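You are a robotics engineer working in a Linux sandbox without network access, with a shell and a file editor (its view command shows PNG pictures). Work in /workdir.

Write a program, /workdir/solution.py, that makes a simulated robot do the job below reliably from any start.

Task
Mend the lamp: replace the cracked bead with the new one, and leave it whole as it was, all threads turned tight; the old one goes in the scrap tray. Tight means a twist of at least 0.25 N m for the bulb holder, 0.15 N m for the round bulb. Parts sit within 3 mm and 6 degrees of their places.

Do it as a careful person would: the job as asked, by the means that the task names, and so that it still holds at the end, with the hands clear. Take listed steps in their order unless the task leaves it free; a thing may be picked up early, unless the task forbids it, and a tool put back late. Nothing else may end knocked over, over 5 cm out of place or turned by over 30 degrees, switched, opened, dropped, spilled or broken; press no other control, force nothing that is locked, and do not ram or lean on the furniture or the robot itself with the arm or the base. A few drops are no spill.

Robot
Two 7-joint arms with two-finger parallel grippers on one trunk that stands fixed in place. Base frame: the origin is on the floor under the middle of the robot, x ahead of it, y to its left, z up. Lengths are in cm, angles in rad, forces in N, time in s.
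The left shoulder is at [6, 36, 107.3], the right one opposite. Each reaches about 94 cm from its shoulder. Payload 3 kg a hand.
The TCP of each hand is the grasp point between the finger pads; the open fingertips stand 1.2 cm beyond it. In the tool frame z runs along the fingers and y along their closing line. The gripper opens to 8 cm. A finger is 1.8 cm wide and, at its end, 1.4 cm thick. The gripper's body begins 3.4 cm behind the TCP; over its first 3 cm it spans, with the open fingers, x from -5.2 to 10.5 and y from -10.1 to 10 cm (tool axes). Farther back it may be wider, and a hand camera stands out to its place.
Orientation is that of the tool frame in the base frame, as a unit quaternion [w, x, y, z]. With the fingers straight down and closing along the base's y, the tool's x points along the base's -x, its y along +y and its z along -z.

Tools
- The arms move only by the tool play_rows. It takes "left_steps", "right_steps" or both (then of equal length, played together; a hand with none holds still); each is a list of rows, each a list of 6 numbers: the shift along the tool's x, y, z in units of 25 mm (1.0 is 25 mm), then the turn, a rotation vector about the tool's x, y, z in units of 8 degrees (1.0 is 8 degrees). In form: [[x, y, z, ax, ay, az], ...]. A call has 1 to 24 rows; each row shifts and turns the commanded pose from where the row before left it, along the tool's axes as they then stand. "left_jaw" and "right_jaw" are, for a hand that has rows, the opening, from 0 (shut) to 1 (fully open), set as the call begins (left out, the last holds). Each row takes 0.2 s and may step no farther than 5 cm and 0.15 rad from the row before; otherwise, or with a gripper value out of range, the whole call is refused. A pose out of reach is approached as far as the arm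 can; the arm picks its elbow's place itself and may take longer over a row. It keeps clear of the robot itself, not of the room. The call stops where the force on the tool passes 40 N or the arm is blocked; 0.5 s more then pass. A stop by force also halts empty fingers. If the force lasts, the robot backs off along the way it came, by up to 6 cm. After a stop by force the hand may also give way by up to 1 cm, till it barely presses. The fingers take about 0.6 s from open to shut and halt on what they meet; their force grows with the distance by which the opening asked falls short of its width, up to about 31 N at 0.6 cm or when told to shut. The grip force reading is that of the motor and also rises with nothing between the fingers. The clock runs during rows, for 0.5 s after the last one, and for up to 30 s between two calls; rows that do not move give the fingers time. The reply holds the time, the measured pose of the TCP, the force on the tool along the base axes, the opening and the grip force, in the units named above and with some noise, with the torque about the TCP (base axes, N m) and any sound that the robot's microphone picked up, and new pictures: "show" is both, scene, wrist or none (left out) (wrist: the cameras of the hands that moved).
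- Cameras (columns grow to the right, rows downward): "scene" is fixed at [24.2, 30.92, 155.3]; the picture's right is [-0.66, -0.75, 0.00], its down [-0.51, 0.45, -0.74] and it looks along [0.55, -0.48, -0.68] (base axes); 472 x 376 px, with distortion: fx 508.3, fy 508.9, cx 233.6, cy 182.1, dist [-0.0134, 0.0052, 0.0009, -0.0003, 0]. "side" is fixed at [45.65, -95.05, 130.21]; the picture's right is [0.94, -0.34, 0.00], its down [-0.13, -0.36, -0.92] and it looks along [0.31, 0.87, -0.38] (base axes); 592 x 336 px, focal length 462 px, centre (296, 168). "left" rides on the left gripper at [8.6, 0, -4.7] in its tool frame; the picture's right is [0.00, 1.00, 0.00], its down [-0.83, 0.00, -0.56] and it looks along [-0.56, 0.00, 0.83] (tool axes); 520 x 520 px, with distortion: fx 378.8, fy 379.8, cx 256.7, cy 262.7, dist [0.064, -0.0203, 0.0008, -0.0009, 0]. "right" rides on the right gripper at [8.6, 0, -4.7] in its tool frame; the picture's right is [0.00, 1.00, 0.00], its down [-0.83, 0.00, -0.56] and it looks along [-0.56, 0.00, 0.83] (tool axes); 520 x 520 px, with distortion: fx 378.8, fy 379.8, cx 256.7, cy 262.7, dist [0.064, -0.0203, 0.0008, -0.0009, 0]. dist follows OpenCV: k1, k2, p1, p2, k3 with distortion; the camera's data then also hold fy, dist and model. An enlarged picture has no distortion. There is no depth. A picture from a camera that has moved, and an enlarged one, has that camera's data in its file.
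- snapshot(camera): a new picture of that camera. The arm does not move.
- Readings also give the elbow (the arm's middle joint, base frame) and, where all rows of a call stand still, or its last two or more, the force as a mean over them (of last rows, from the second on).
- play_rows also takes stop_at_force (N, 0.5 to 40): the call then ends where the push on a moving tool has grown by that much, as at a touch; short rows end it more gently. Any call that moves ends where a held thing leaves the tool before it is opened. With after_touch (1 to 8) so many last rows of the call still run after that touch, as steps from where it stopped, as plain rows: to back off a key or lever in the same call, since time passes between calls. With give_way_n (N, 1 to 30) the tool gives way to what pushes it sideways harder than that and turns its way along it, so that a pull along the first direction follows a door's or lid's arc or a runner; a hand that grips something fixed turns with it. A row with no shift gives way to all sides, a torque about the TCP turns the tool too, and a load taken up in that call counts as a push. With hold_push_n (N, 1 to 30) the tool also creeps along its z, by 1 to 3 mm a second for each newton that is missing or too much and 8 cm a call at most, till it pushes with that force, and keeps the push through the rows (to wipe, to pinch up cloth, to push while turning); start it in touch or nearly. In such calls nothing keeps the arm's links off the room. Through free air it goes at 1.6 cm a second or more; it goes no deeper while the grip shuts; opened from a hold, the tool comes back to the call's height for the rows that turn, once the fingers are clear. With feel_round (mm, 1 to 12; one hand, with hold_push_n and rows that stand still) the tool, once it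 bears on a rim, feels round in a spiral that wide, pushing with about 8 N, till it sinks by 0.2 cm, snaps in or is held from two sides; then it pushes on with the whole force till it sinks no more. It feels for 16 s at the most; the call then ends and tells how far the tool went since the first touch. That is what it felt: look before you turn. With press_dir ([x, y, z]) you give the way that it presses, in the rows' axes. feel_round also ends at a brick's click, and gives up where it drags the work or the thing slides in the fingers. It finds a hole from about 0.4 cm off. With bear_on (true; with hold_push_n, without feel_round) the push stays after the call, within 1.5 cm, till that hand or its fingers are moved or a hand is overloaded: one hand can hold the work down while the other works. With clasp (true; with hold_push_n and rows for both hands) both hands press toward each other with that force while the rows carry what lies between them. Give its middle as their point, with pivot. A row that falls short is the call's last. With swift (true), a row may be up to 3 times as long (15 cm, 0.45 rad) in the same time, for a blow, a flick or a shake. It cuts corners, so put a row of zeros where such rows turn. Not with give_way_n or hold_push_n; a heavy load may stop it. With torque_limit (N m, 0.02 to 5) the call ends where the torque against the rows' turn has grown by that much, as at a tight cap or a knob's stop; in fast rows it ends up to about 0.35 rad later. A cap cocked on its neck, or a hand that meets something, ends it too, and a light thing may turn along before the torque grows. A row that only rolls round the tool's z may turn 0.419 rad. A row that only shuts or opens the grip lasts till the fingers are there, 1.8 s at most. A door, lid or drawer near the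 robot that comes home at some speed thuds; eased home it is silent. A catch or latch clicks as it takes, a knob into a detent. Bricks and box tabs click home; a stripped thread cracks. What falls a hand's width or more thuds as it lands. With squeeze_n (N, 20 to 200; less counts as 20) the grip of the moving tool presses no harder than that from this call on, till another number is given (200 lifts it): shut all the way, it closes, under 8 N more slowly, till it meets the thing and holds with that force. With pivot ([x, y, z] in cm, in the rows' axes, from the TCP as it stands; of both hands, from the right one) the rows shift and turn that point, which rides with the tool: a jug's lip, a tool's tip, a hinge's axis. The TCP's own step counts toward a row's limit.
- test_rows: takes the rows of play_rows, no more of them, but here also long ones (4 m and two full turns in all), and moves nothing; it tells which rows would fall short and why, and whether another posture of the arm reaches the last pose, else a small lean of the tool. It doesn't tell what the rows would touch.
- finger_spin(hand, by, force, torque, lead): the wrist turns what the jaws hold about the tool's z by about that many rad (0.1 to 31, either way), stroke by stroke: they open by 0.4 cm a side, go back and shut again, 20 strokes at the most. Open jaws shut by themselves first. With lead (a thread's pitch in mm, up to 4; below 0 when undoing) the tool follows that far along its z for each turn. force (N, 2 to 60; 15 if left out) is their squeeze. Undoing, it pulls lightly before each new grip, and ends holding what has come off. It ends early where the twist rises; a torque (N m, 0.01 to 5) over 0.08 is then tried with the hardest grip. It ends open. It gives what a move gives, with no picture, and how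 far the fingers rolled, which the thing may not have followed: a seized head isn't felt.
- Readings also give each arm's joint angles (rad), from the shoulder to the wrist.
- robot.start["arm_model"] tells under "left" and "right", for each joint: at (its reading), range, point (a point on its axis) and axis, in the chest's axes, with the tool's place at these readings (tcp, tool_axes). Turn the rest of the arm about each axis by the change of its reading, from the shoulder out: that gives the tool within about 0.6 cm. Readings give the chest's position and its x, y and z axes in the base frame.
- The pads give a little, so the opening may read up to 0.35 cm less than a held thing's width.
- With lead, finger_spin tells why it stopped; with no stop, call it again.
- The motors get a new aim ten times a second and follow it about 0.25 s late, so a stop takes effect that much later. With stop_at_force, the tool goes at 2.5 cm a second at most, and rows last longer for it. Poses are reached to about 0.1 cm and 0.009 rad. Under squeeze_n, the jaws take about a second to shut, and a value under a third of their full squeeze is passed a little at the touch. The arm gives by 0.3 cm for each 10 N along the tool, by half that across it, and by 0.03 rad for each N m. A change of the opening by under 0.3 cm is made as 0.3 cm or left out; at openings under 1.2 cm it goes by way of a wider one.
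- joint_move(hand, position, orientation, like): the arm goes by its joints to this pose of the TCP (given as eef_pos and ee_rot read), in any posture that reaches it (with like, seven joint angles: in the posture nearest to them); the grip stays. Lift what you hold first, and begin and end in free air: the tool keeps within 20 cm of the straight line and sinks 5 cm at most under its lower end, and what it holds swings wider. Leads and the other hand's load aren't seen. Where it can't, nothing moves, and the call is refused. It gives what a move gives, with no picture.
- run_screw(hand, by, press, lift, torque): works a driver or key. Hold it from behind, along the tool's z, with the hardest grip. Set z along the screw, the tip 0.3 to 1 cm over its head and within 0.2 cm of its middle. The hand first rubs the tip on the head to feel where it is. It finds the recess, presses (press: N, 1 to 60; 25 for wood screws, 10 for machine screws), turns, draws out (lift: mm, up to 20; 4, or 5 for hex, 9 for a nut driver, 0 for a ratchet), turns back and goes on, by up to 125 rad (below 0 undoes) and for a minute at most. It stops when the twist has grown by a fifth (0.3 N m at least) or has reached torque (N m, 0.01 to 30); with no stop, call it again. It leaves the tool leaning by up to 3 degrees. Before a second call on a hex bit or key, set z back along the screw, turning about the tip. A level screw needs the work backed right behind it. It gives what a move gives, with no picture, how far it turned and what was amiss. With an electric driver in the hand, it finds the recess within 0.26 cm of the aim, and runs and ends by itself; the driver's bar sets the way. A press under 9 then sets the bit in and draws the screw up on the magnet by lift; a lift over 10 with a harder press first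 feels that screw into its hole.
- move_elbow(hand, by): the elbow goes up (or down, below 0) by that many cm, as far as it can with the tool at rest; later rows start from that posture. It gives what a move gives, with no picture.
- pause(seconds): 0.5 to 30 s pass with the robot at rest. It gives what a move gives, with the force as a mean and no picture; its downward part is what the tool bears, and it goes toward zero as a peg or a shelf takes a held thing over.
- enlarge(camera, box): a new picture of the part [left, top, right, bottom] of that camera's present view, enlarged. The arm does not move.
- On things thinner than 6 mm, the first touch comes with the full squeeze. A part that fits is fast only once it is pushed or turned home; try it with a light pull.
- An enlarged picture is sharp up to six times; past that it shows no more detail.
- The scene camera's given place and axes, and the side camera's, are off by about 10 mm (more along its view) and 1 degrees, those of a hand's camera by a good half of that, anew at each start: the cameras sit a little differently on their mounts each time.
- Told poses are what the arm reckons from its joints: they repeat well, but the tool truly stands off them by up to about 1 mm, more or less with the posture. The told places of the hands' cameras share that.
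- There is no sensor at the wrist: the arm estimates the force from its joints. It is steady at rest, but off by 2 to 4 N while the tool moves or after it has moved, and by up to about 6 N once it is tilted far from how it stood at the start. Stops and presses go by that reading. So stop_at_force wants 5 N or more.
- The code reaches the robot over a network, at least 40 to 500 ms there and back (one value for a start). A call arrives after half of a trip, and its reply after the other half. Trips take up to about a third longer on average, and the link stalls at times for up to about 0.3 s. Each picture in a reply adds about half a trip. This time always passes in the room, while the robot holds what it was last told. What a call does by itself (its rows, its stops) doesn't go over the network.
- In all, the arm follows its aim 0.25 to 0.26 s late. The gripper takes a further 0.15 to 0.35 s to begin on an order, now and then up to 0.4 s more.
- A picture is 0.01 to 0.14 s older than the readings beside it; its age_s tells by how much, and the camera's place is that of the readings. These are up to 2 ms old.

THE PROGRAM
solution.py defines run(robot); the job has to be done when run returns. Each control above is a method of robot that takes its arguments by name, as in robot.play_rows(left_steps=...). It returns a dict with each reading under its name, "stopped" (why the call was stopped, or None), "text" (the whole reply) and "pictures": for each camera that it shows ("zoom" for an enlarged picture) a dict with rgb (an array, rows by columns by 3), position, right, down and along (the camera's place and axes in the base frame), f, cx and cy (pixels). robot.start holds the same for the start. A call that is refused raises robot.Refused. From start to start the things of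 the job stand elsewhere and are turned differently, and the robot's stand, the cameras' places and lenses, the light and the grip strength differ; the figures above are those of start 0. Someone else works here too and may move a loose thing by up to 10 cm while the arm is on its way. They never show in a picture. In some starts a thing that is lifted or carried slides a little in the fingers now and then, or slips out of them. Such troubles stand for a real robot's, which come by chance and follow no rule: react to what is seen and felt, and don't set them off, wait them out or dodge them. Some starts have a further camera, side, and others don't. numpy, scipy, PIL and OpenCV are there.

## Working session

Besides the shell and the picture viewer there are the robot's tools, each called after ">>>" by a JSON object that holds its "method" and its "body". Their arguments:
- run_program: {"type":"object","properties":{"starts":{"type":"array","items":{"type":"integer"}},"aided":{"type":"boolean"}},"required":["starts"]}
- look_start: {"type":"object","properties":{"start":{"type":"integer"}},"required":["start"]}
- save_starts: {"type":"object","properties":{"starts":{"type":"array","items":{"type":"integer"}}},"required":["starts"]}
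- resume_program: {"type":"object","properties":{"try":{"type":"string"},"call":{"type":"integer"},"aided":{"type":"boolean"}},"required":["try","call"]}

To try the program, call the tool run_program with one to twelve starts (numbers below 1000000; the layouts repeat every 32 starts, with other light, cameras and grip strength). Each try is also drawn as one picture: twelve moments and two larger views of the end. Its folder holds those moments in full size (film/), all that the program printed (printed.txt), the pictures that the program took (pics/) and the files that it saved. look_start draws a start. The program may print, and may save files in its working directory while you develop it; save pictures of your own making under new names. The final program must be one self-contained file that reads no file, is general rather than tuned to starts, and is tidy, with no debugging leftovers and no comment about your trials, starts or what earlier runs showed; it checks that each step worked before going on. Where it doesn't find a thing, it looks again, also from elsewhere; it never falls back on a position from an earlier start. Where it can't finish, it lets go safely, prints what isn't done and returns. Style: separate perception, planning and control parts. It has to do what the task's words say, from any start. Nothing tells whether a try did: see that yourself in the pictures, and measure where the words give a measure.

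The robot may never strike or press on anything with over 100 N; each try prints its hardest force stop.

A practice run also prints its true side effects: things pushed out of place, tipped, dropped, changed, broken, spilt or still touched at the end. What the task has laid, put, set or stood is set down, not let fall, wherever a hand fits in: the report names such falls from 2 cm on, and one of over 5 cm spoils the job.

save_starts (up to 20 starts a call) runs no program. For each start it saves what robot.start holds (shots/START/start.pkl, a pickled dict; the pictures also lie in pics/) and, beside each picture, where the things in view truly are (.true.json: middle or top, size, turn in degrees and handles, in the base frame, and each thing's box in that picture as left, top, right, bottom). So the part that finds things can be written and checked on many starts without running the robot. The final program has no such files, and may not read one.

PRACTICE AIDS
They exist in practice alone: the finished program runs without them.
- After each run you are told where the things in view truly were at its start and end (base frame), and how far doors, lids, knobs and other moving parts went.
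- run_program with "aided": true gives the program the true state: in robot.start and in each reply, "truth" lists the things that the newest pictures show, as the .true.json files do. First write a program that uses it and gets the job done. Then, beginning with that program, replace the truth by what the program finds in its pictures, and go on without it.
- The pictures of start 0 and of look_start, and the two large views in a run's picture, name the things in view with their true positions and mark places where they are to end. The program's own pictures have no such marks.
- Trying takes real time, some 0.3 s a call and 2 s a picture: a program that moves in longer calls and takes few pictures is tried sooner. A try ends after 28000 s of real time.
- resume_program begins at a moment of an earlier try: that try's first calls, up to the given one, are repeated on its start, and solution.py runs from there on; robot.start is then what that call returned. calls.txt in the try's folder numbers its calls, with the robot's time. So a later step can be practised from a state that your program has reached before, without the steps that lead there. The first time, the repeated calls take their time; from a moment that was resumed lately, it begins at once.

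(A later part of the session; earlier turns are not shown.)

```bash
cd /workdir && cat src/40_job.py
```

```text
class Workspace:
    """Brings the arms to the table, one at a time, and lets them look for things."""

    # Views of the lamp for the camera's calibration: x, y, height over the lamp's top, pitch, spin.
    ROUNDS = [(-3, 0, 11, 0, 0), (-5, 0, 6, -0.45, 0), (0, 0, 5, 0, -1.2), (0, 0, 6, 0, 0.4),
              (0, 0, 5, 0, 1.7), (0, 0, 7, 0, 3.0), (-4, 0, 8, 0.4, 3.0)]

    def __init__(self, robot):
        self.right, self.left = Arm(robot, 'right'), Arm(robot, 'left')
        self.active = self.right
        self.surveyed = False
        self.scene = Scene(stack=[OLD_BEAD, RING, COLLAR, TOP])
        self.eyes, self.planner = Eyes(self.scene), Planner(self.scene)

    def rest(self, arm):
        """Draw the hand up and back, off the table."""
        if arm.resting:
            return
        x, y, z = arm.model.shoulder
        if self.scene.table:
            gate = self.planner.gate(arm)
            way = [at_height(arm.aim, max(arm.aim[2], gate[2] - 6)), np.r_[gate[:3], arm.aim[3:]]]
        else:
            way = [np.r_[min(arm.aim[0], x + 42), arm.aim[1] + 5 * arm.model.outward, arm.aim[2:]]]
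        arm.move(*way, upright([x + 30, 1.25 * y, z + 6]))
        arm.resting = True

    def use(self, arm):
        """Let this arm have the table."""
        if arm is not self.active:
            self.rest(self.active)
            self.active = arm
        if not arm.camera.calibrated:
            views = []
            for _ in range(2):
                views.append(self.look_at(arm, point_on(self.scene.places[BASE], 5), [v.tool for v in views]))
            self.eyes.calibrate(views, 0.1)
            if not arm.camera.calibrated:
                raise Trouble(f'the {arm.side} camera could not be calibrated')

    def travel(self, arm, plan, purpose, opening=None):
        """To just short of the planned pose."""
        if plan.margin < LEAST:
            raise Trouble(f'there is no room to {purpose}')
        arm.move(*self.planner.route(arm, plan.pose), opening=opening)

    def look(self, arm):
        """A view from where the hand is. It also tells how a held part sits."""
        view = arm.take_view()
        if arm.held:
            arm.hold(arm.held, self.eyes.in_hand(view, arm.held, arm.load()))
            view.foreground += [piece.placed(arm.load()) for piece in SHAPES[arm.held]]
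        return view

    def look_at(self, arm, point, taken=()):
        plan = self.planner.vantage(arm, point, taken)
        if plan.margin > LEAST:
            arm.move(*self.planner.route(arm, plan.pose)[:2], plan.pose, opening=None if arm.held else 8)
        return self.look(arm)

    def views_round(self, arm, point):
        """Views from where the hand is, then of the point from three sides, then of the whole table."""
        if not arm.resting:
            yield self.look(arm)
        table, taken = self.scene.table, []
        for _ in range(3):
            yield self.look_at(arm, np.r_[point[:2], table.level + 2], taken)
            taken.append(arm.pose)
        for y in table.left - np.array([10, 30, 50]):
            for x in table.front + np.array([10, 28]):
                yield self.look_at(arm, np.array([x, y, table.level]))
                yield self.look_at(arm, np.array([x, y, table.level]), [arm.pose])

    def locate(self, arm, part, around=None):
        """Find a thing anew. True if the hand did not have to move for it."""
        if around is None:
            around = self.scene.things().get(part, self.scene.places[BASE])
        for count, view in enumerate(self.views_round(arm, around)):
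            if self.eyes.spot(view, part, around):
                return count == 0
        if part is not BASE:
            self.scene.forget(part)
        raise Trouble(f'the {part.name} is nowhere to be seen')

    def survey(self):
        """Find the lamp, calibrate the right camera on it, find the rest and map the table."""
        arm, scene, eyes = self.right, self.scene, self.eyes
        self.rest(self.left)
        views = []
        for ahead, across in ((46, 2), (46, 32), (40, 17), (40, -14)):
            arm.move(upright(arm.model.shoulder + [ahead, across, 11]), opening=8)
            views.append(self.look(arm))
            if len(views) > 1 and eyes.find_lamp(views):
                break
        else:
            raise Trouble('the lamp is nowhere to be seen')
        for x, y, height, pitch, spin in self.ROUNDS:
            lamp = scene.places[BASE]
            way = Rotation.from_rotvec(UP * arm.heading(lamp))
            frame = (way * Rotation.from_euler('ZY', [spin, pitch])).as_matrix()
            point = np.r_[lamp[:2], scene.lamp_top() + height] + way.apply([x, y, 0])
            arm.move(pose_of(point, frame, arm.heading(lamp) + spin))
            views.append(self.look(arm))
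            eyes.calibrate(views, 1.5)
        if not arm.camera.calibrated:
            raise Trouble('the right camera could not be calibrated')
        eyes.map_table(views)
        for part in (TRAY, NEW_BEAD):
            if not any(eyes.spot(view, part, scene.places[BASE]) for view in views[::-1]):
                self.locate(arm, part)
        eyes.map_table(views)
        self.surveyed = True


class Thread:
    """Turns the lamp's top by its bulb, stroke by stroke."""

    STROKE = np.radians(190)
    RISE = 0.1 / (2 * np.pi)        # cm for each rad
    FIRST_TURN = np.radians(35)
    STEP = np.radians(7)
    TIGHT = 0.42                    # N m: well over what is asked, for the reading is rough

    def __init__(self, space):
        self.space, self.arm, self.scene = space, space.right, space.scene
        self.slack = 0.0            # how far the top is known to turn before it comes to its seat
        self.tight = False

    def regrip(self, spin):
        """Open, turn the hand to this spin from its heading and take the bulb. Returns the unloaded force."""
        arm = self.arm
        arm.held = None
        arm.set_opening(TOP.width + 1.2)
        spin += arm.heading(arm.pose)
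        arm.roll(spin - arm.aim[5])
        self.space.eyes.follow_base(arm.take_view())
        arm.settle(upright(point_on(self.scene.seat(TOP), TOP.grip - 0.1), spin))
        unloaded = arm.force
        arm.shut_on(TOP)
        return unloaded

    def holds(self, unloaded):
        """Pull lightly: does the top stay down?"""
        arm = self.arm
        arm.press(0, unloaded)
        lifted = shifted(arm.aim, UP)
        for _ in range(3):
            if not arm.feel_toward(lifted, 0.08, 5.5):
                return arm.force[2] - unloaded[2] < -8
            if arm.pose[2] < lifted[2] - 0.75:
                break
        return True

    def undo(self):
        """Unscrew the top. It ends in the fingers, just off its thread."""
        arm = self.arm
        for _ in range(16):
            unloaded = self.regrip(-0.85)
            arm.hold(TOP, shifted(self.scene.seat(TOP), UP * self.slack * self.RISE))
            arm.press(6, unloaded)
            arm.roll(self.STROKE, self.STROKE * self.RISE)
            if not self.holds(unloaded):
                return
            self.slack += self.STROKE
            arm.press(0, unloaded)
        arm.held = None
        raise Trouble('the bulb holder does not come off')

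    def catch(self, unloaded):
        """Give the top, which was just put on, a short turn. True if its thread has caught."""
        self.arm.press(6, unloaded)
        self.arm.roll(-self.FIRST_TURN)
        if not self.holds(unloaded):
            return False
        self.slack -= self.FIRST_TURN
        self.arm.press(0, unloaded)
        return True

    def do_up(self):
        """Screw the top on: briskly as far as the thread is known to run free, then by feel."""
        arm = self.arm
        while self.slack > 0.5:
            unloaded = self.regrip(self.STROKE - 0.85)
            arm.press(6, unloaded)
            angle, before = min(self.STROKE, self.slack - 0.4), arm.pose[5]
            resisted = arm.roll(-angle, -angle * self.RISE, torque_limit=0.25)
            turned = before - arm.pose[5]
            self.slack = 0.0 if resisted and turned < 1.0 else self.slack - max(turned, 0.1)
            arm.nudge(UP * (arm.pose[2] - arm.aim[2]))
        for _ in range(8):
            unloaded = self.regrip(2.9)
            # The push keeps the lamp's foot from turning along.
            arm.press(23, unloaded)
            twists = [arm.twist]
            while not self.tight and len(twists) * self.STEP < 4.2:
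                arm.roll(-self.STEP)
                twists.append(arm.twist)
                rise = np.array(twists) - np.mean(twists[:max(1, len(twists) - 8)][-8:])
                self.tight = rise[-2:].mean() > self.TIGHT or rise[-5:].mean() > 0.78 * self.TIGHT
            arm.roll(0.03 * self.tight)
            arm.nudge(UP * (arm.pose[2] - arm.aim[2]))
            if self.tight:
                return
        raise Trouble('the bulb holder does not get tight')


class Hands:
    """Takes parts and puts them down."""

    ROUND_ABOUT = [(0, 0, 0)] + [(0.3 * np.cos(a), 0.3 * np.sin(a), 0) for a in np.arange(6) * np.pi / 3]

    def __init__(self, space, thread):
        self.space, self.thread = space, thread
        self.scene, self.planner = space.scene, space.planner
        self.part = None            # the one last handled

    def reach_for(self, arm, part, for_rod=False):
        """Bring the open fingers round the part."""
        self.part = part
        for _ in range(5):
            planned = self.scene.place(part)
            plan = self.planner.grip(arm, part, for_rod)
            self.space.travel(arm, plan, f'take the {part.name}', part.width + 1.6)
            if not self.space.locate(arm, part):
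                continue
            error = point_on(self.scene.place(part), part.grip) - point_on(planned, part.grip)
            if np.linalg.norm(error) > 0.8 or np.linalg.norm((self.scene.place(part) - planned)[3:5]) > 0.2:
                continue
            goal = shifted(plan.pose, error)
            arm.move(backed_off(goal, APPROACH))
            if not arm.feel_toward(goal, 0.45, 8):
                return arm.settle(goal)
            if np.linalg.norm((arm.pose - goal)[:3]) < 0.3:
                return arm.move(at_height(goal, arm.pose[2] + 0.1))
            arm.move(backed_off(goal, APPROACH))
        raise Trouble(f'the fingers did not get round the {part.name}')

    def take(self, arm, part, for_rod=False):
        scene = self.scene
        self.space.use(arm)
        self.reach_for(arm, part, for_rod)
        place = scene.place(part)
        arm.fallen = tilt_of(place)
        if part is TOP and part in scene.stack:
            self.thread.undo()
        else:
            arm.shut_on(part)
            arm.hold(part, place)
        scene.forget(part)
        self.lift(arm)
        self.space.look(arm)

    def lift(self, arm):
        """Raise the held part off the table, or up over the rod's tip."""
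        place, tip = arm.load(), self.scene.rod_tip()
        rise = max(tip[2] + 1.0 - place[2], 0) if apart(place, tip) < 1.0 else 1.5
        goal = shifted(arm.aim, rise * UP)
        if all(arm.feel_toward(goal, 0.4, 8) for _ in range(2)):
            raise Trouble(f'the {arm.held.name} is stuck')

    def let_go(self, arm, gap=1.4):
        """Open the fingers, draw back, and see where the part is."""
        part, place = arm.held, arm.load()
        arm.held = None
        self.scene.put(part, place)
        arm.set_opening(part.width + gap)
        arm.move(backed_off(arm.aim, APPROACH))
        self.space.locate(arm, part, place)

    def set_aside(self, arm, users):
        """Stand the held part on a free spot that the given arms reach."""
        part, tried = arm.held, []
        for _ in range(3):
            plan = self.planner.setting_aside(arm, users, tried)
            self.space.travel(arm, plan, f'set the {part.name} down')
            self.space.look(arm)
            goal = at_height(plan.pose, arm.height_to_rest(self.scene.table.level))
            arm.move(shifted(goal, 3 * UP))
            if arm.lower(goal) < 0.6:
                return self.let_go(arm)
            tried.append(goal)
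        raise Trouble(f'something is in the way wherever the {part.name} is to stand')

    def discard(self, arm):
        """Lay the cracked bead in the tray."""
        scene = self.scene
        for _ in range(4):
            planned = scene.places[TRAY]
            plan = self.planner.discarding(arm)
            self.space.travel(arm, Plan(shifted(plan.pose, 3 * UP), plan.margin), 'reach the scrap tray')
            if self.space.locate(arm, TRAY) and apart(scene.places[TRAY], planned) < 1.0:
                goal = shifted(plan.pose, (scene.places[TRAY] - planned)[:3])
                resting = arm.height_to_rest(scene.table.level + TRAY_FLOOR)
                goal[2] = max(goal[2] - 0.35, resting)
                arm.move(shifted(goal, 3 * UP))
                if arm.lower(goal, 0.9 * (goal[2] == resting)) < 0.8:
                    return self.let_go(arm, 0.6)
        raise Trouble('the cracked bead did not go into the scrap tray')

    def thread_on(self, arm):
        """Bring the held part down over the rod's tip, trying round about if it stands on it. True if it went on."""
        tip, unloaded = self.scene.rod_tip(), arm.force
        over = arm.tool_for(upright(tip + 0.7 * UP, arm.load()[5]))
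        for aside in self.ROUND_ABOUT:
            arm.sink_to(shifted(over, aside))
            arm.feel_toward(shifted(arm.aim, -2.0 * UP), 0.1, FIRM)
            if arm.load()[2] < tip[2] - 0.26:
                return arm.held is not TOP or self.thread.catch(unloaded)
            self.lift(arm)
        return False

    def put_on_rod(self, arm):
        scene, part = self.scene, arm.held
        for _ in range(4):
            plan = self.planner.mounting(arm)
            over = shifted(plan.pose, UP * (scene.rod_tip()[2] + 0.8 - scene.seat()[2]))
            self.space.travel(arm, Plan(over, plan.margin), f'put the {part.name} on the rod')
            if self.space.locate(arm, BASE) and self.thread_on(arm):
                break
        else:
            raise Trouble(f'the {part.name} did not find the rod')
        if part is not TOP:
            seated = shifted(arm.aim, UP * (scene.seat()[2] - arm.load()[2]))
            short = self.planner.rise_for_rod(shifted(seated, -0.5 * UP))
            if arm.lower(shifted(seated, UP * max(short - 0.5, 0)), max(0.5 - short, 0)) > 0.6:
                raise Trouble(f'the {part.name} did not go down to its seat')
        self.let_go(arm)

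    def recover(self):
        """After a mishap: put down what is held, draw back, and find the part again."""
        arm, scene, part = self.space.active, self.scene, self.part
        if arm.held:
            try:
                self.lift(arm)
                return self.set_aside(arm, [arm])
            except Trouble:
                if arm.held:
                    arm.feel_toward(at_height(arm.aim, scene.table.level + 1.3), 0.2, 6)
                    arm.held = None
        if part is not None and not arm.resting:
            fell = arm.pose
            arm.set_opening(max(arm.width + 0.6, part.width + 1.6))
            arm.move(backed_off(arm.aim, APPROACH))
            self.space.locate(arm, part, scene.things().get(part, fell))


class Job:
    """Decides from the state of the lamp what is to be done next."""

    MENDED = [NEW_BEAD, RING, COLLAR, TOP]
    MISHAPS = 14

    def __init__(self, robot):
        self.space = Workspace(robot)
        self.thread = Thread(self.space)
        self.hands = Hands(self.space, self.thread)
        self.scene, self.planner = self.space.scene, self.space.planner
        self.right, self.left = self.space.right, self.space.left
        self.checked = False

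    def scrapped(self):
        place = self.scene.places.get(OLD_BEAD)
        return place is not None and self.scene.in_tray(place)

    def next_step(self):
        """What is to be done next, in words and as a function; None when the job is done."""
        scene, stack = self.scene, self.scene.stack
        if not self.space.surveyed:
            return 'finding the things', self.space.survey
        for part in (*self.MENDED, OLD_BEAD, TRAY):
            if scene.place(part) is None:
                return f'finding the {part.name}', lambda: self.space.locate(self.space.active, part)
        if stack != self.MENDED[:len(stack)] and stack[-1] is not OLD_BEAD:
            return f'taking the {stack[-1].name} off', lambda: self.move_aside(self.right, stack[-1], [self.right])
        if not self.scrapped():
            return 'putting the cracked bead in the scrap tray', self.scrap
        if stack != self.MENDED:
            part = self.MENDED[len(stack)]
            return f'putting the {part.name} on', lambda: self.mount(part)
        if not self.thread.tight:
            return 'turning the top tight', self.tighten
        return None if self.checked else ('the last check', self.check)

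    def move_aside(self, arm, part, users):
        self.hands.take(arm, part)
        self.hands.set_aside(arm, users)

    def abler(self, plan_for):
        """The arm with more room for something, the right one if it has enough, and its margin."""
        right = plan_for(self.right).margin
        left = plan_for(self.left).margin if right < FAIR else -np.inf
        return (self.left, left) if left > right else (self.right, right)

    def scrap(self):
        giver, _ = self.abler(self.planner.discarding)
        if OLD_BEAD in self.scene.stack:
            taker = self.right
        elif self.planner.grip(giver, OLD_BEAD).margin > LEAST:
            taker = giver
        else:
            taker, _ = self.abler(lambda arm: self.planner.grip(arm, OLD_BEAD))
        self.hands.take(taker, OLD_BEAD)
        if taker is giver:
            self.hands.discard(giver)
        else:
            self.hands.set_aside(taker, [self.right, self.left])

    def mount(self, part):
        fallen = tilt_of(self.scene.place(part)) > 0.3
        direct = -np.inf if fallen else self.planner.grip(self.right, part, for_rod=True).margin
        if direct < FAIR:
            arm, margin = self.abler(lambda arm: self.planner.grip(arm, part))
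            if margin > direct + 0.4:
                return self.move_aside(arm, part, {arm, self.right})
        self.hands.take(self.right, part, for_rod=True)
        self.hands.put_on_rod(self.right)

    def tighten(self):
        arm = self.right
        self.space.use(arm)
        self.hands.reach_for(arm, TOP)
        self.thread.do_up()
        arm.set_opening(TOP.width + 1.4)
        arm.move(backed_off(arm.aim, APPROACH))

    def check(self):
        """See that the top is right down on the collar."""
        arm, scene = self.right, self.scene
        self.space.use(arm)
        for view in self.space.views_round(arm, scene.places[BASE]):
            top = self.space.eyes.follow_base(view) and self.space.eyes.on_rod(view, TOP)
            if isinstance(top, np.ndarray):
                break
        else:
            raise Trouble('the lamp is not seen whole')
        if top[2] > scene.seat(TOP)[2] + 0.25:
            self.thread.tight = False
            raise Trouble('the top is not right down on the collar')
        self.checked = True

    def run(self):
        """Work till the job is done or too much has gone wrong. Returns what is left undone, or None."""
        mishaps = []
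        while (step := self.next_step()) and len(mishaps) < self.MISHAPS:
            try:
                step[1]()
            except Trouble as trouble:
                mishaps.append(f'{step[0]}: {trouble}')
                try:
                    self.hands.recover()
                except Trouble as further:
                    mishaps.append(f'{step[0]}: {further}')
                if mishaps.count(mishaps[-1]) > 3:
                    break
        return mishaps[-1] if self.next_step() else None


def run(robot):
    job = Job(robot)
    undone = job.run()
    try:
        job.space.rest(job.space.active)
    except Trouble as trouble:
        print(f'The hand could not be drawn back: {trouble}')
    print(f'Not done, stopped at {undone}.' if undone else 'The lamp is mended and the cracked bead is in the tray.')
```

```bash
cd /workdir && python dev/sumry.py 023 | cut -c1-220 | head -70
```

```text
023_start3 t 668.2 calls 373 looks 0  probes [1, 1, 1, 1] Mmax 0.49 foot -94>-110 hold 70 unseen {}
023_start4 t 664.7 calls 357 looks 1  probes [1, 1, 1, 1] Mmax 0.59 foot -104>-91 hold -116 unseen {'new bead': 3, 'cracked bead': 1}
023_start7 t 698.3 calls 401 looks 2 left probes [1, 1, 1, 1] Mmax 0.48 foot -57>-60 hold -100 unseen {}
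         MOVED scrap [87.1 -0.5 74.4] -> [87.   0.  74.4]
023_start8 t 710.0 calls 404 looks 0  probes [1, 1, 1, 8, 1] Mmax 0.56 foot -98>-85 hold -128 unseen {'new bead': 2}
023_start16 t 999.8 calls 523 looks 2 left probes [1, 1, 1, 1] Mmax 0.52 foot -88>-82 hold -104 unseen {}
         MOVED scrap [86.7  9.4 74.4] -> [86.5  9.6 74.4]
         MOVED scrap [86.5  9.6 74.4] -> [86.3  9.8 74.4]
023_start20 t 867.1 calls 502 looks 3 left probes [1, 1, 1, 5] Mmax 0.59 foot -58>-45 hold -117 unseen {'new bead': 3, 'cracked bead': 1}
023_start22 t 1066.7 calls 544 looks 3 left probes [1, 1, 5, 1] Mmax 0.24 foot -87>-79 hold -88 unseen {'cracked bead': 1}
         MOVED scrap [88.2  0.6 74.4] -> [88.1  1.1 74.4]
         MOVED scrap [88.1  1.1 74.4] -> [88.   1.5 74.4]
023_start24 t 807.2 calls 413 looks 2 left probes [1, 1, 1, 1] Mmax 0.46 foot -102>-122 hold -99 unseen {'new bead': 3}
023_start25 t 866.5 calls 455 looks 2 left probes [1, 1, 1, 1] Mmax 0.67 foot -115>-100 hold -113 unseen {'new bead': 3}
023_start26 t 883.9 calls 546 looks 2 left probes [1, 1, 1, 5] Mmax 0.63 foot -105>-119 hold -97 unseen {}
023_start27 t 359.7 calls 195 looks 2 left probes [] Mmax 0.18 foot -84>-75 hold 70 unseen {'new bead': 3}
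      [181] reach_for Trouble there is no room to take the new bead
      [184] reach_for Trouble there is no room to take the new bead
      [187] reach_for Trouble there is no room to take the new bead
      [190] reach_for Trouble there is no room to take the new bead
         MOVED scrap [85.5  0.6 74.4] -> [85.4  1.  74.4]
023_start31 t 779.5 calls 408 looks 3 left probes [1, 1, 1, 1] Mmax 0.76 foot -82>-71 hold -118 unseen {'ring': 1}
```

```bash
cd /workdir && for s in 22 3; do echo == $s; grep -n "^      \[" runs/023_start$s/log.txt | tail -34 | cut -c1-200 | sed 's/^[0-9]*: *//' ; done; cat runs/023_start22/printed.txt | tail -5
```

```text
== 22
[511] 1010.4 r n1  [72.33 -3.63 92.45] F [ 3.8  1.8 18.3] M -0.13 w 4.3 q4 1.35 q7 0.54 foot -79 hold 8 z86.2
[512] 1011.6 r n1  [72.34 -3.63 92.44] F [ 1.7  1.5 18.3] M -0.1 w 4.3 q4 1.35 q7 0.65 foot -79 hold 1 z86.2
[513] 1012.7 r n1  [72.34 -3.63 92.44] F [ 0.3 -0.9 19. ] M -0.04 w 4.32 q4 1.35 q7 0.76 foot -79 hold -6 z86.2
[514] 1014.0 r n1  [72.34 -3.64 92.43] F [-1.1  0.7 18.4] M -0.07 w 4.32 q4 1.35 q7 0.88 foot -79 hold -13 z86.2
[515] 1015.1 r n1  [72.33 -3.64 92.43] F [ 0.5 -0.7 18.7] M -0.05 w 4.32 q4 1.35 q7 0.99 foot -79 hold -20 z86.2
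[516] 1016.3 r n1  [72.33 -3.65 92.43] F [ 3.7 -0.4 19. ] M -0.12 w 4.32 q4 1.35 q7 1.10 foot -79 hold -27 z86.2
[517] 1017.5 r n1  [72.32 -3.65 92.43] F [ 1.5 -0.2 20.7] M -0.23 w 4.32 q4 1.34 q7 1.22 foot -79 hold -34 z86.2
[518] 1018.7 r n1  [72.32 -3.65 92.43] F [ 1.4 -0.1 20.6] M -0.22 w 4.32 q4 1.34 q7 1.22 foot -79 hold -34 z86.2
[519] 1020.3 r n3  [72.23 -3.66 92.45] F [4.4 2.5 1.6] M -0.25 w 4.32 q4 1.35 q7 1.22 foot -79 hold -34 z86.2
[520] 1022.5 r n1 right_jaw=0.71 [72.27 -3.66 92.44] F [0.3 3.2 1.4] M -0.24 w 5.72 q4 1.35 q7 1.22 foot -79 hold -34 z86.2
[521] 1025.7 r n11  [72.11 -3.6  92.51] F [-0.5  2.4  0.2] M -0.24 w 5.72 q4 1.34 q7 -2.67 foot -79 hold -34 z86.2
[522] 1026.9 r n1 show=wrist [72.13 -3.62 92.48] F [-0.1  0.7  0.4] M -0.21 w 5.72 q4 1.34 q7 -2.66 foot -79 hold -34 z86.2
[523] 1028.6 r n1  [72.18 -3.6  92.5 ] F [1.3 1.3 1.3] M -0.23 w 5.72 q4 1.33 q7 -2.66 foot -79 hold -34 z86.2
[524] 1030.5 r n1 right_jaw=0.00 [72.2  -3.61 92.53] F [1.5 1.3 1.5] M -0.21 w 4.28 q4 1.33 q7 -2.66 foot -79 hold -34 z86.2
[525] 1032.2 r n3  [72.21 -3.61 92.53] F [-0.5  0.2  8.1] M -0.23 w 4.28 q4 1.33 q7 -2.66 foot -79 hold -34 z86.2
[526] 1033.8 r n3  [72.22 -3.6  92.53] F [-3.  -1.5 14.9] M -0.24 w 4.28 q4 1.33 q7 -2.66 foot -79 hold -34 z86.2
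[527] 1035.4 r n3  [72.22 -3.6  92.52] F [-0.8 -1.5 20.8] M -0.24 w 4.28 q4 1.34 q7 -2.66 foot -79 hold -34 z86.2
[528] 1037.0 r n3  [72.22 -3.59 92.52] F [-1.8 -2.1 22.6] M -0.26 w 4.28 q4 1.34 q7 -2.65 foot -79 hold -34 z86.2
[529] 1038.2 r n1  [72.23 -3.59 92.52] F [-3.4 -2.5 22.2] M -0.22 w 4.28 q4 1.34 q7 -2.55 foot -79 hold -41 z86.2
[530] 1039.4 r n1  [72.23 -3.58 92.51] F [-3.8 -1.9 22.9] M -0.15 w 4.28 q4 1.34 q7 -2.43 foot -79 hold -48 z86.2
[531] 1040.6 r n1  [72.23 -3.58 92.51] F [-1.1 -2.5 21. ] M -0.21 w 4.28 q4 1.34 q7 -2.32 foot -79 hold -55 z86.2
[532] 1041.9 r n1  [72.25 -3.58 92.52] F [-3.1 -2.2 21.5] M -0.14 w 4.28 q4 1.34 q7 -2.20 foot -79 hold -62 z86.2
[533] 1043.1 r n1  [72.25 -3.58 92.51] F [-4.2 -1.2 21.4] M 0.01 w 4.28 q4 1.33 q7 -2.09 foot -79 hold -69 z86.2
[534] 1044.3 r n1  [72.25 -3.58 92.51] F [-2.3 -0.7 23.2] M 0.06 w 4.28 q4 1.34 q7 -1.98 foot -79 hold -76 z86.2
[535] 1045.5 r n1  [72.25 -3.57 92.5 ] F [-4.   1.7 22. ] M 0.16 w 4.28 q4 1.34 q7 -1.87 foot -79 hold -83 z86.2
[536] 1046.7 r n1  [72.26 -3.56 92.5 ] F [-3.8  0.3 22.2] M 0.24 w 4.28 q4 1.33 q7 -1.75 foot -79 hold -90 z86.2
[537] 1047.9 r n1  [72.26 -3.57 92.5 ] F [-1.7  2.6 21. ] M -0.21 w 4.28 q4 1.34 q7 -1.77 foot -79 hold -89 z86.2
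[538] 1049.5 r n3  [72.23 -3.56 92.5 ] F [3.4 4.2 1.5] M -0.05 w 4.28 q4 1.34 q7 -1.78 foot -79 hold -88 z86.2
[539] 1051.6 r n1 right_jaw=0.74 [72.22 -3.56 92.49] F [0.2 1.3 1.8] M -0.01 w 5.88 q4 1.34 q7 -1.78 foot -79 hold -88 z86.2
[540] 1053.0 r n2  [72.15 -3.74 97.47] F [ 1.3  2.2 -0.8] M -0.1 w 5.88 q4 1.31 q7 -1.79
[541] 1054.2 r n1 show=wrist [72.15 -3.72 97.48] F [ 1.6  1.1 -0.5] M -0.07 w 5.88 q4 1.31 q7 -1.79
[542] 1059.0 r n17  [ 50.32 -35.91 106.84] F [ 1.5  3.3 -0.4] M -0.29 w 5.88 q4 2.41 q7 -2.49
[543] 1062.9 r n14  [ 43.03 -40.38 110.04] F [2.  1.4 0.8] M -0.18 w 5.88 q4 2.54 q7 -1.51
[544] 1066.7 r n14  [ 35.73 -44.86 113.26] F [ 0.1  2.9 -0.2] M -0.15 w 5.88 q4 2.60 q7 -0.62
== 3
[340] 620.1 r n1  [ 77.64 -25.23  92.37] F [ 0.5 -1.3 -0.5] M -0.13 w 5.7 q4 1.42 q7 -2.28 foot -88 hold -161 z86.2
[341] 621.1 r n2  [ 77.63 -25.28  92.7 ] F [ 0.8  0.3 -1.4] M -0.18 w 5.7 q4 1.42 q7 -2.29 foot -88 hold -161 z86.2
[342] 622.9 r n1 right_jaw=0.00 [ 77.63 -25.26  92.69] F [ 0.8  0.1 -1.8] M -0.13 w 4.32 q4 1.42 q7 -2.28 foot -88 hold -161 z86.2
[343] 624.2 r n3  [ 77.64 -25.26  92.68] F [-1.  -0.4  3.2] M -0.13 w 4.32 q4 1.42 q7 -2.28 foot -88 hold -161 z86.2
[344] 626.4 r n7 torque_limit=0.25 [ 77.72 -25.3   92.67] F [0.4 0.1 1.2] M -0.28 w 4.32 q4 1.43 q7 -0.24 foot -105 hold 85 z86.2 stopped in row 7 (right hand): the torque grew by the amount
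[345] 627.7 r n3  [ 77.72 -25.31  92.67] F [0.2 0.7 0.6] M -0.25 w 4.32 q4 1.43 q7 -0.24 foot -105 hold 85 z86.2
[346] 628.9 r n1 right_jaw=0.71 [ 77.8  -25.4   92.66] F [ 0.4  0.1 -0.3] M -0.25 w 5.73 q4 1.43 q7 -0.24 foot -105 hold 85 z86.2
[347] 630.8 r n6  [ 77.81 -25.39  92.64] F [ 1.  -1.2  0. ] M 0.08 w 5.73 q4 1.43 q7 -2.29 foot -105 hold 85 z86.2
[348] 631.6 r n1 show=wrist [ 77.81 -25.36  92.65] F [ 0.6 -1.8 -0. ] M 0.12 w 5.73 q4 1.43 q7 -2.28 foot -105 hold 85 z86.2
[349] 632.6 r n1  [ 77.84 -25.43  92.64] F [ 0.5 -0.1  0.3] M 0.03 w 5.73 q4 1.41 q7 -2.28 foot -105 hold 85 z86.2
[350] 634.5 r n1 right_jaw=0.00 [ 77.89 -25.35  92.65] F [ 1.5 -0.1  0.1] M -0.04 w 4.32 q4 1.40 q7 -2.28 foot -105 hold 85 z86.2
[351] 635.7 r n3  [ 77.9  -25.35  92.65] F [-1.   0.6  3.5] M -0.06 w 4.32 q4 1.40 q7 -2.28 foot -105 hold 85 z86.2
[352] 637.0 r n3  [ 77.9  -25.35  92.65] F [-0.9 -0.8  6.5] M -0.06 w 4.32 q4 1.40 q7 -2.28 foot -105 hold 85 z86.2
[353] 638.2 r n1 torque_limit=0.25 [ 77.91 -25.36  92.65] F [ 2.7 -1.5  1.4] M -0.08 w 4.32 q4 1.41 q7 -2.18 foot -106 hold 85 z86.2 stopped in row 1 (right hand): the torque grew by the amo
[354] 639.5 r n3  [ 77.91 -25.36  92.65] F [ 2.4 -1.7  1.5] M -0.08 w 4.32 q4 1.41 q7 -2.18 foot -106 hold 85 z86.2
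[355] 640.7 r n1 right_jaw=0.71 [ 77.91 -25.36  92.64] F [ 2.3 -1.8  1.4] M -0.08 w 5.73 q4 1.40 q7 -2.18 foot -106 hold 85 z86.2
[356] 641.8 r n2  [ 77.92 -25.37  92.68] F [ 0.6 -0.9 -0.1] M -0.12 w 5.73 q4 1.40 q7 -2.69 foot -106 hold 85 z86.2
[357] 642.6 r n1 show=wrist [ 77.92 -25.38  92.66] F [ 1.2 -1.5  0.1] M -0.05 w 5.73 q4 1.40 q7 -2.69 foot -106 hold 85 z86.2
[358] 643.8 r n1  [ 77.84 -25.36  92.69] F [ 1.2 -2.  -1. ] M -0.12 w 5.73 q4 1.40 q7 -2.69 foot -106 hold 85 z86.2
[359] 645.6 r n1 right_jaw=0.00 [ 77.81 -25.28  92.63] F [-0.4  0.7  0.3] M -0.13 w 4.3 q4 1.40 q7 -2.69 foot -106 hold 85 z86.2
[360] 646.8 r n3  [ 77.82 -25.28  92.63] F [-4.   0.8  7.2] M -0.13 w 4.3 q4 1.40 q7 -2.69 foot -106 hold 85 z86.2
[361] 648.1 r n3  [ 77.83 -25.27  92.62] F [-5.3 -1.  13.6] M -0.12 w 4.32 q4 1.40 q7 -2.69 foot -106 hold 85 z86.2
[362] 649.4 r n3  [ 77.83 -25.27  92.62] F [-5.2 -0.8 19.5] M -0.13 w 4.32 q4 1.41 q7 -2.69 foot -106 hold 85 z86.2
[363] 650.2 r n1  [ 77.86 -25.24  92.62] F [-4.  -3.1 19.2] M 0.11 w 4.3 q4 1.40 q7 -2.59 foot -106 hold 80 z86.2
[364] 651.1 r n1  [ 77.98 -25.25  92.64] F [ 3.5 -0.6 17.3] M 0.27 w 4.3 q4 1.40 q7 -2.48 foot -110 hold 76 z86.2
[365] 652.0 r n1  [ 77.99 -25.24  92.63] F [ 0.6 -0.4 17.3] M 0.49 w 4.3 q4 1.40 q7 -2.37 foot -110 hold 70 z86.2
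[366] 652.8 r n1  [ 77.99 -25.25  92.63] F [ 0.3  0.5 17.6] M -0.33 w 4.3 q4 1.40 q7 -2.37 foot -110 hold 70 z86.2
[367] 654.1 r n3  [ 77.88 -25.23  92.64] F [4.8 1.  1.6] M -0.17 w 4.3 q4 1.40 q7 -2.38 foot -110 hold 70 z86.2
[368] 655.4 r n1 right_jaw=0.74 [ 77.72 -25.36  92.55] F [ 2.5 -1.   0. ] M -0.13 w 5.9 q4 1.41 q7 -2.38 foot -110 hold 70 z86.2
[369] 656.5 r n2  [ 77.72 -25.31  97.62] F [ 1.1 -1.1 -0.3] M -0.05 w 5.9 q4 1.37 q7 -2.39
[370] 657.4 r n1 show=wrist [ 77.73 -25.28  97.61] F [-0.  -1.7 -0.8] M 0.0 w 5.9 q4 1.37 q7 -2.39
[371] 660.5 r n11  [ 56.53 -35.99 107.03] F [ 1.5 -1.  -1.4] M -0.07 w 5.9 q4 2.21 q7 -2.77
[372] 664.3 r n16  [ 46.28 -40.51 110.21] F [ 2.1 -0.5 -0.9] M -0.24 w 5.9 q4 2.45 q7 -1.70
[373] 668.2 r n16  [ 36.05 -45.05 113.31] F [ 1.1 -0.5 -0.9] M -0.07 w 5.9 q4 2.59 q7 -0.71
The lamp is mended and the cracked bead is in the tray.
```

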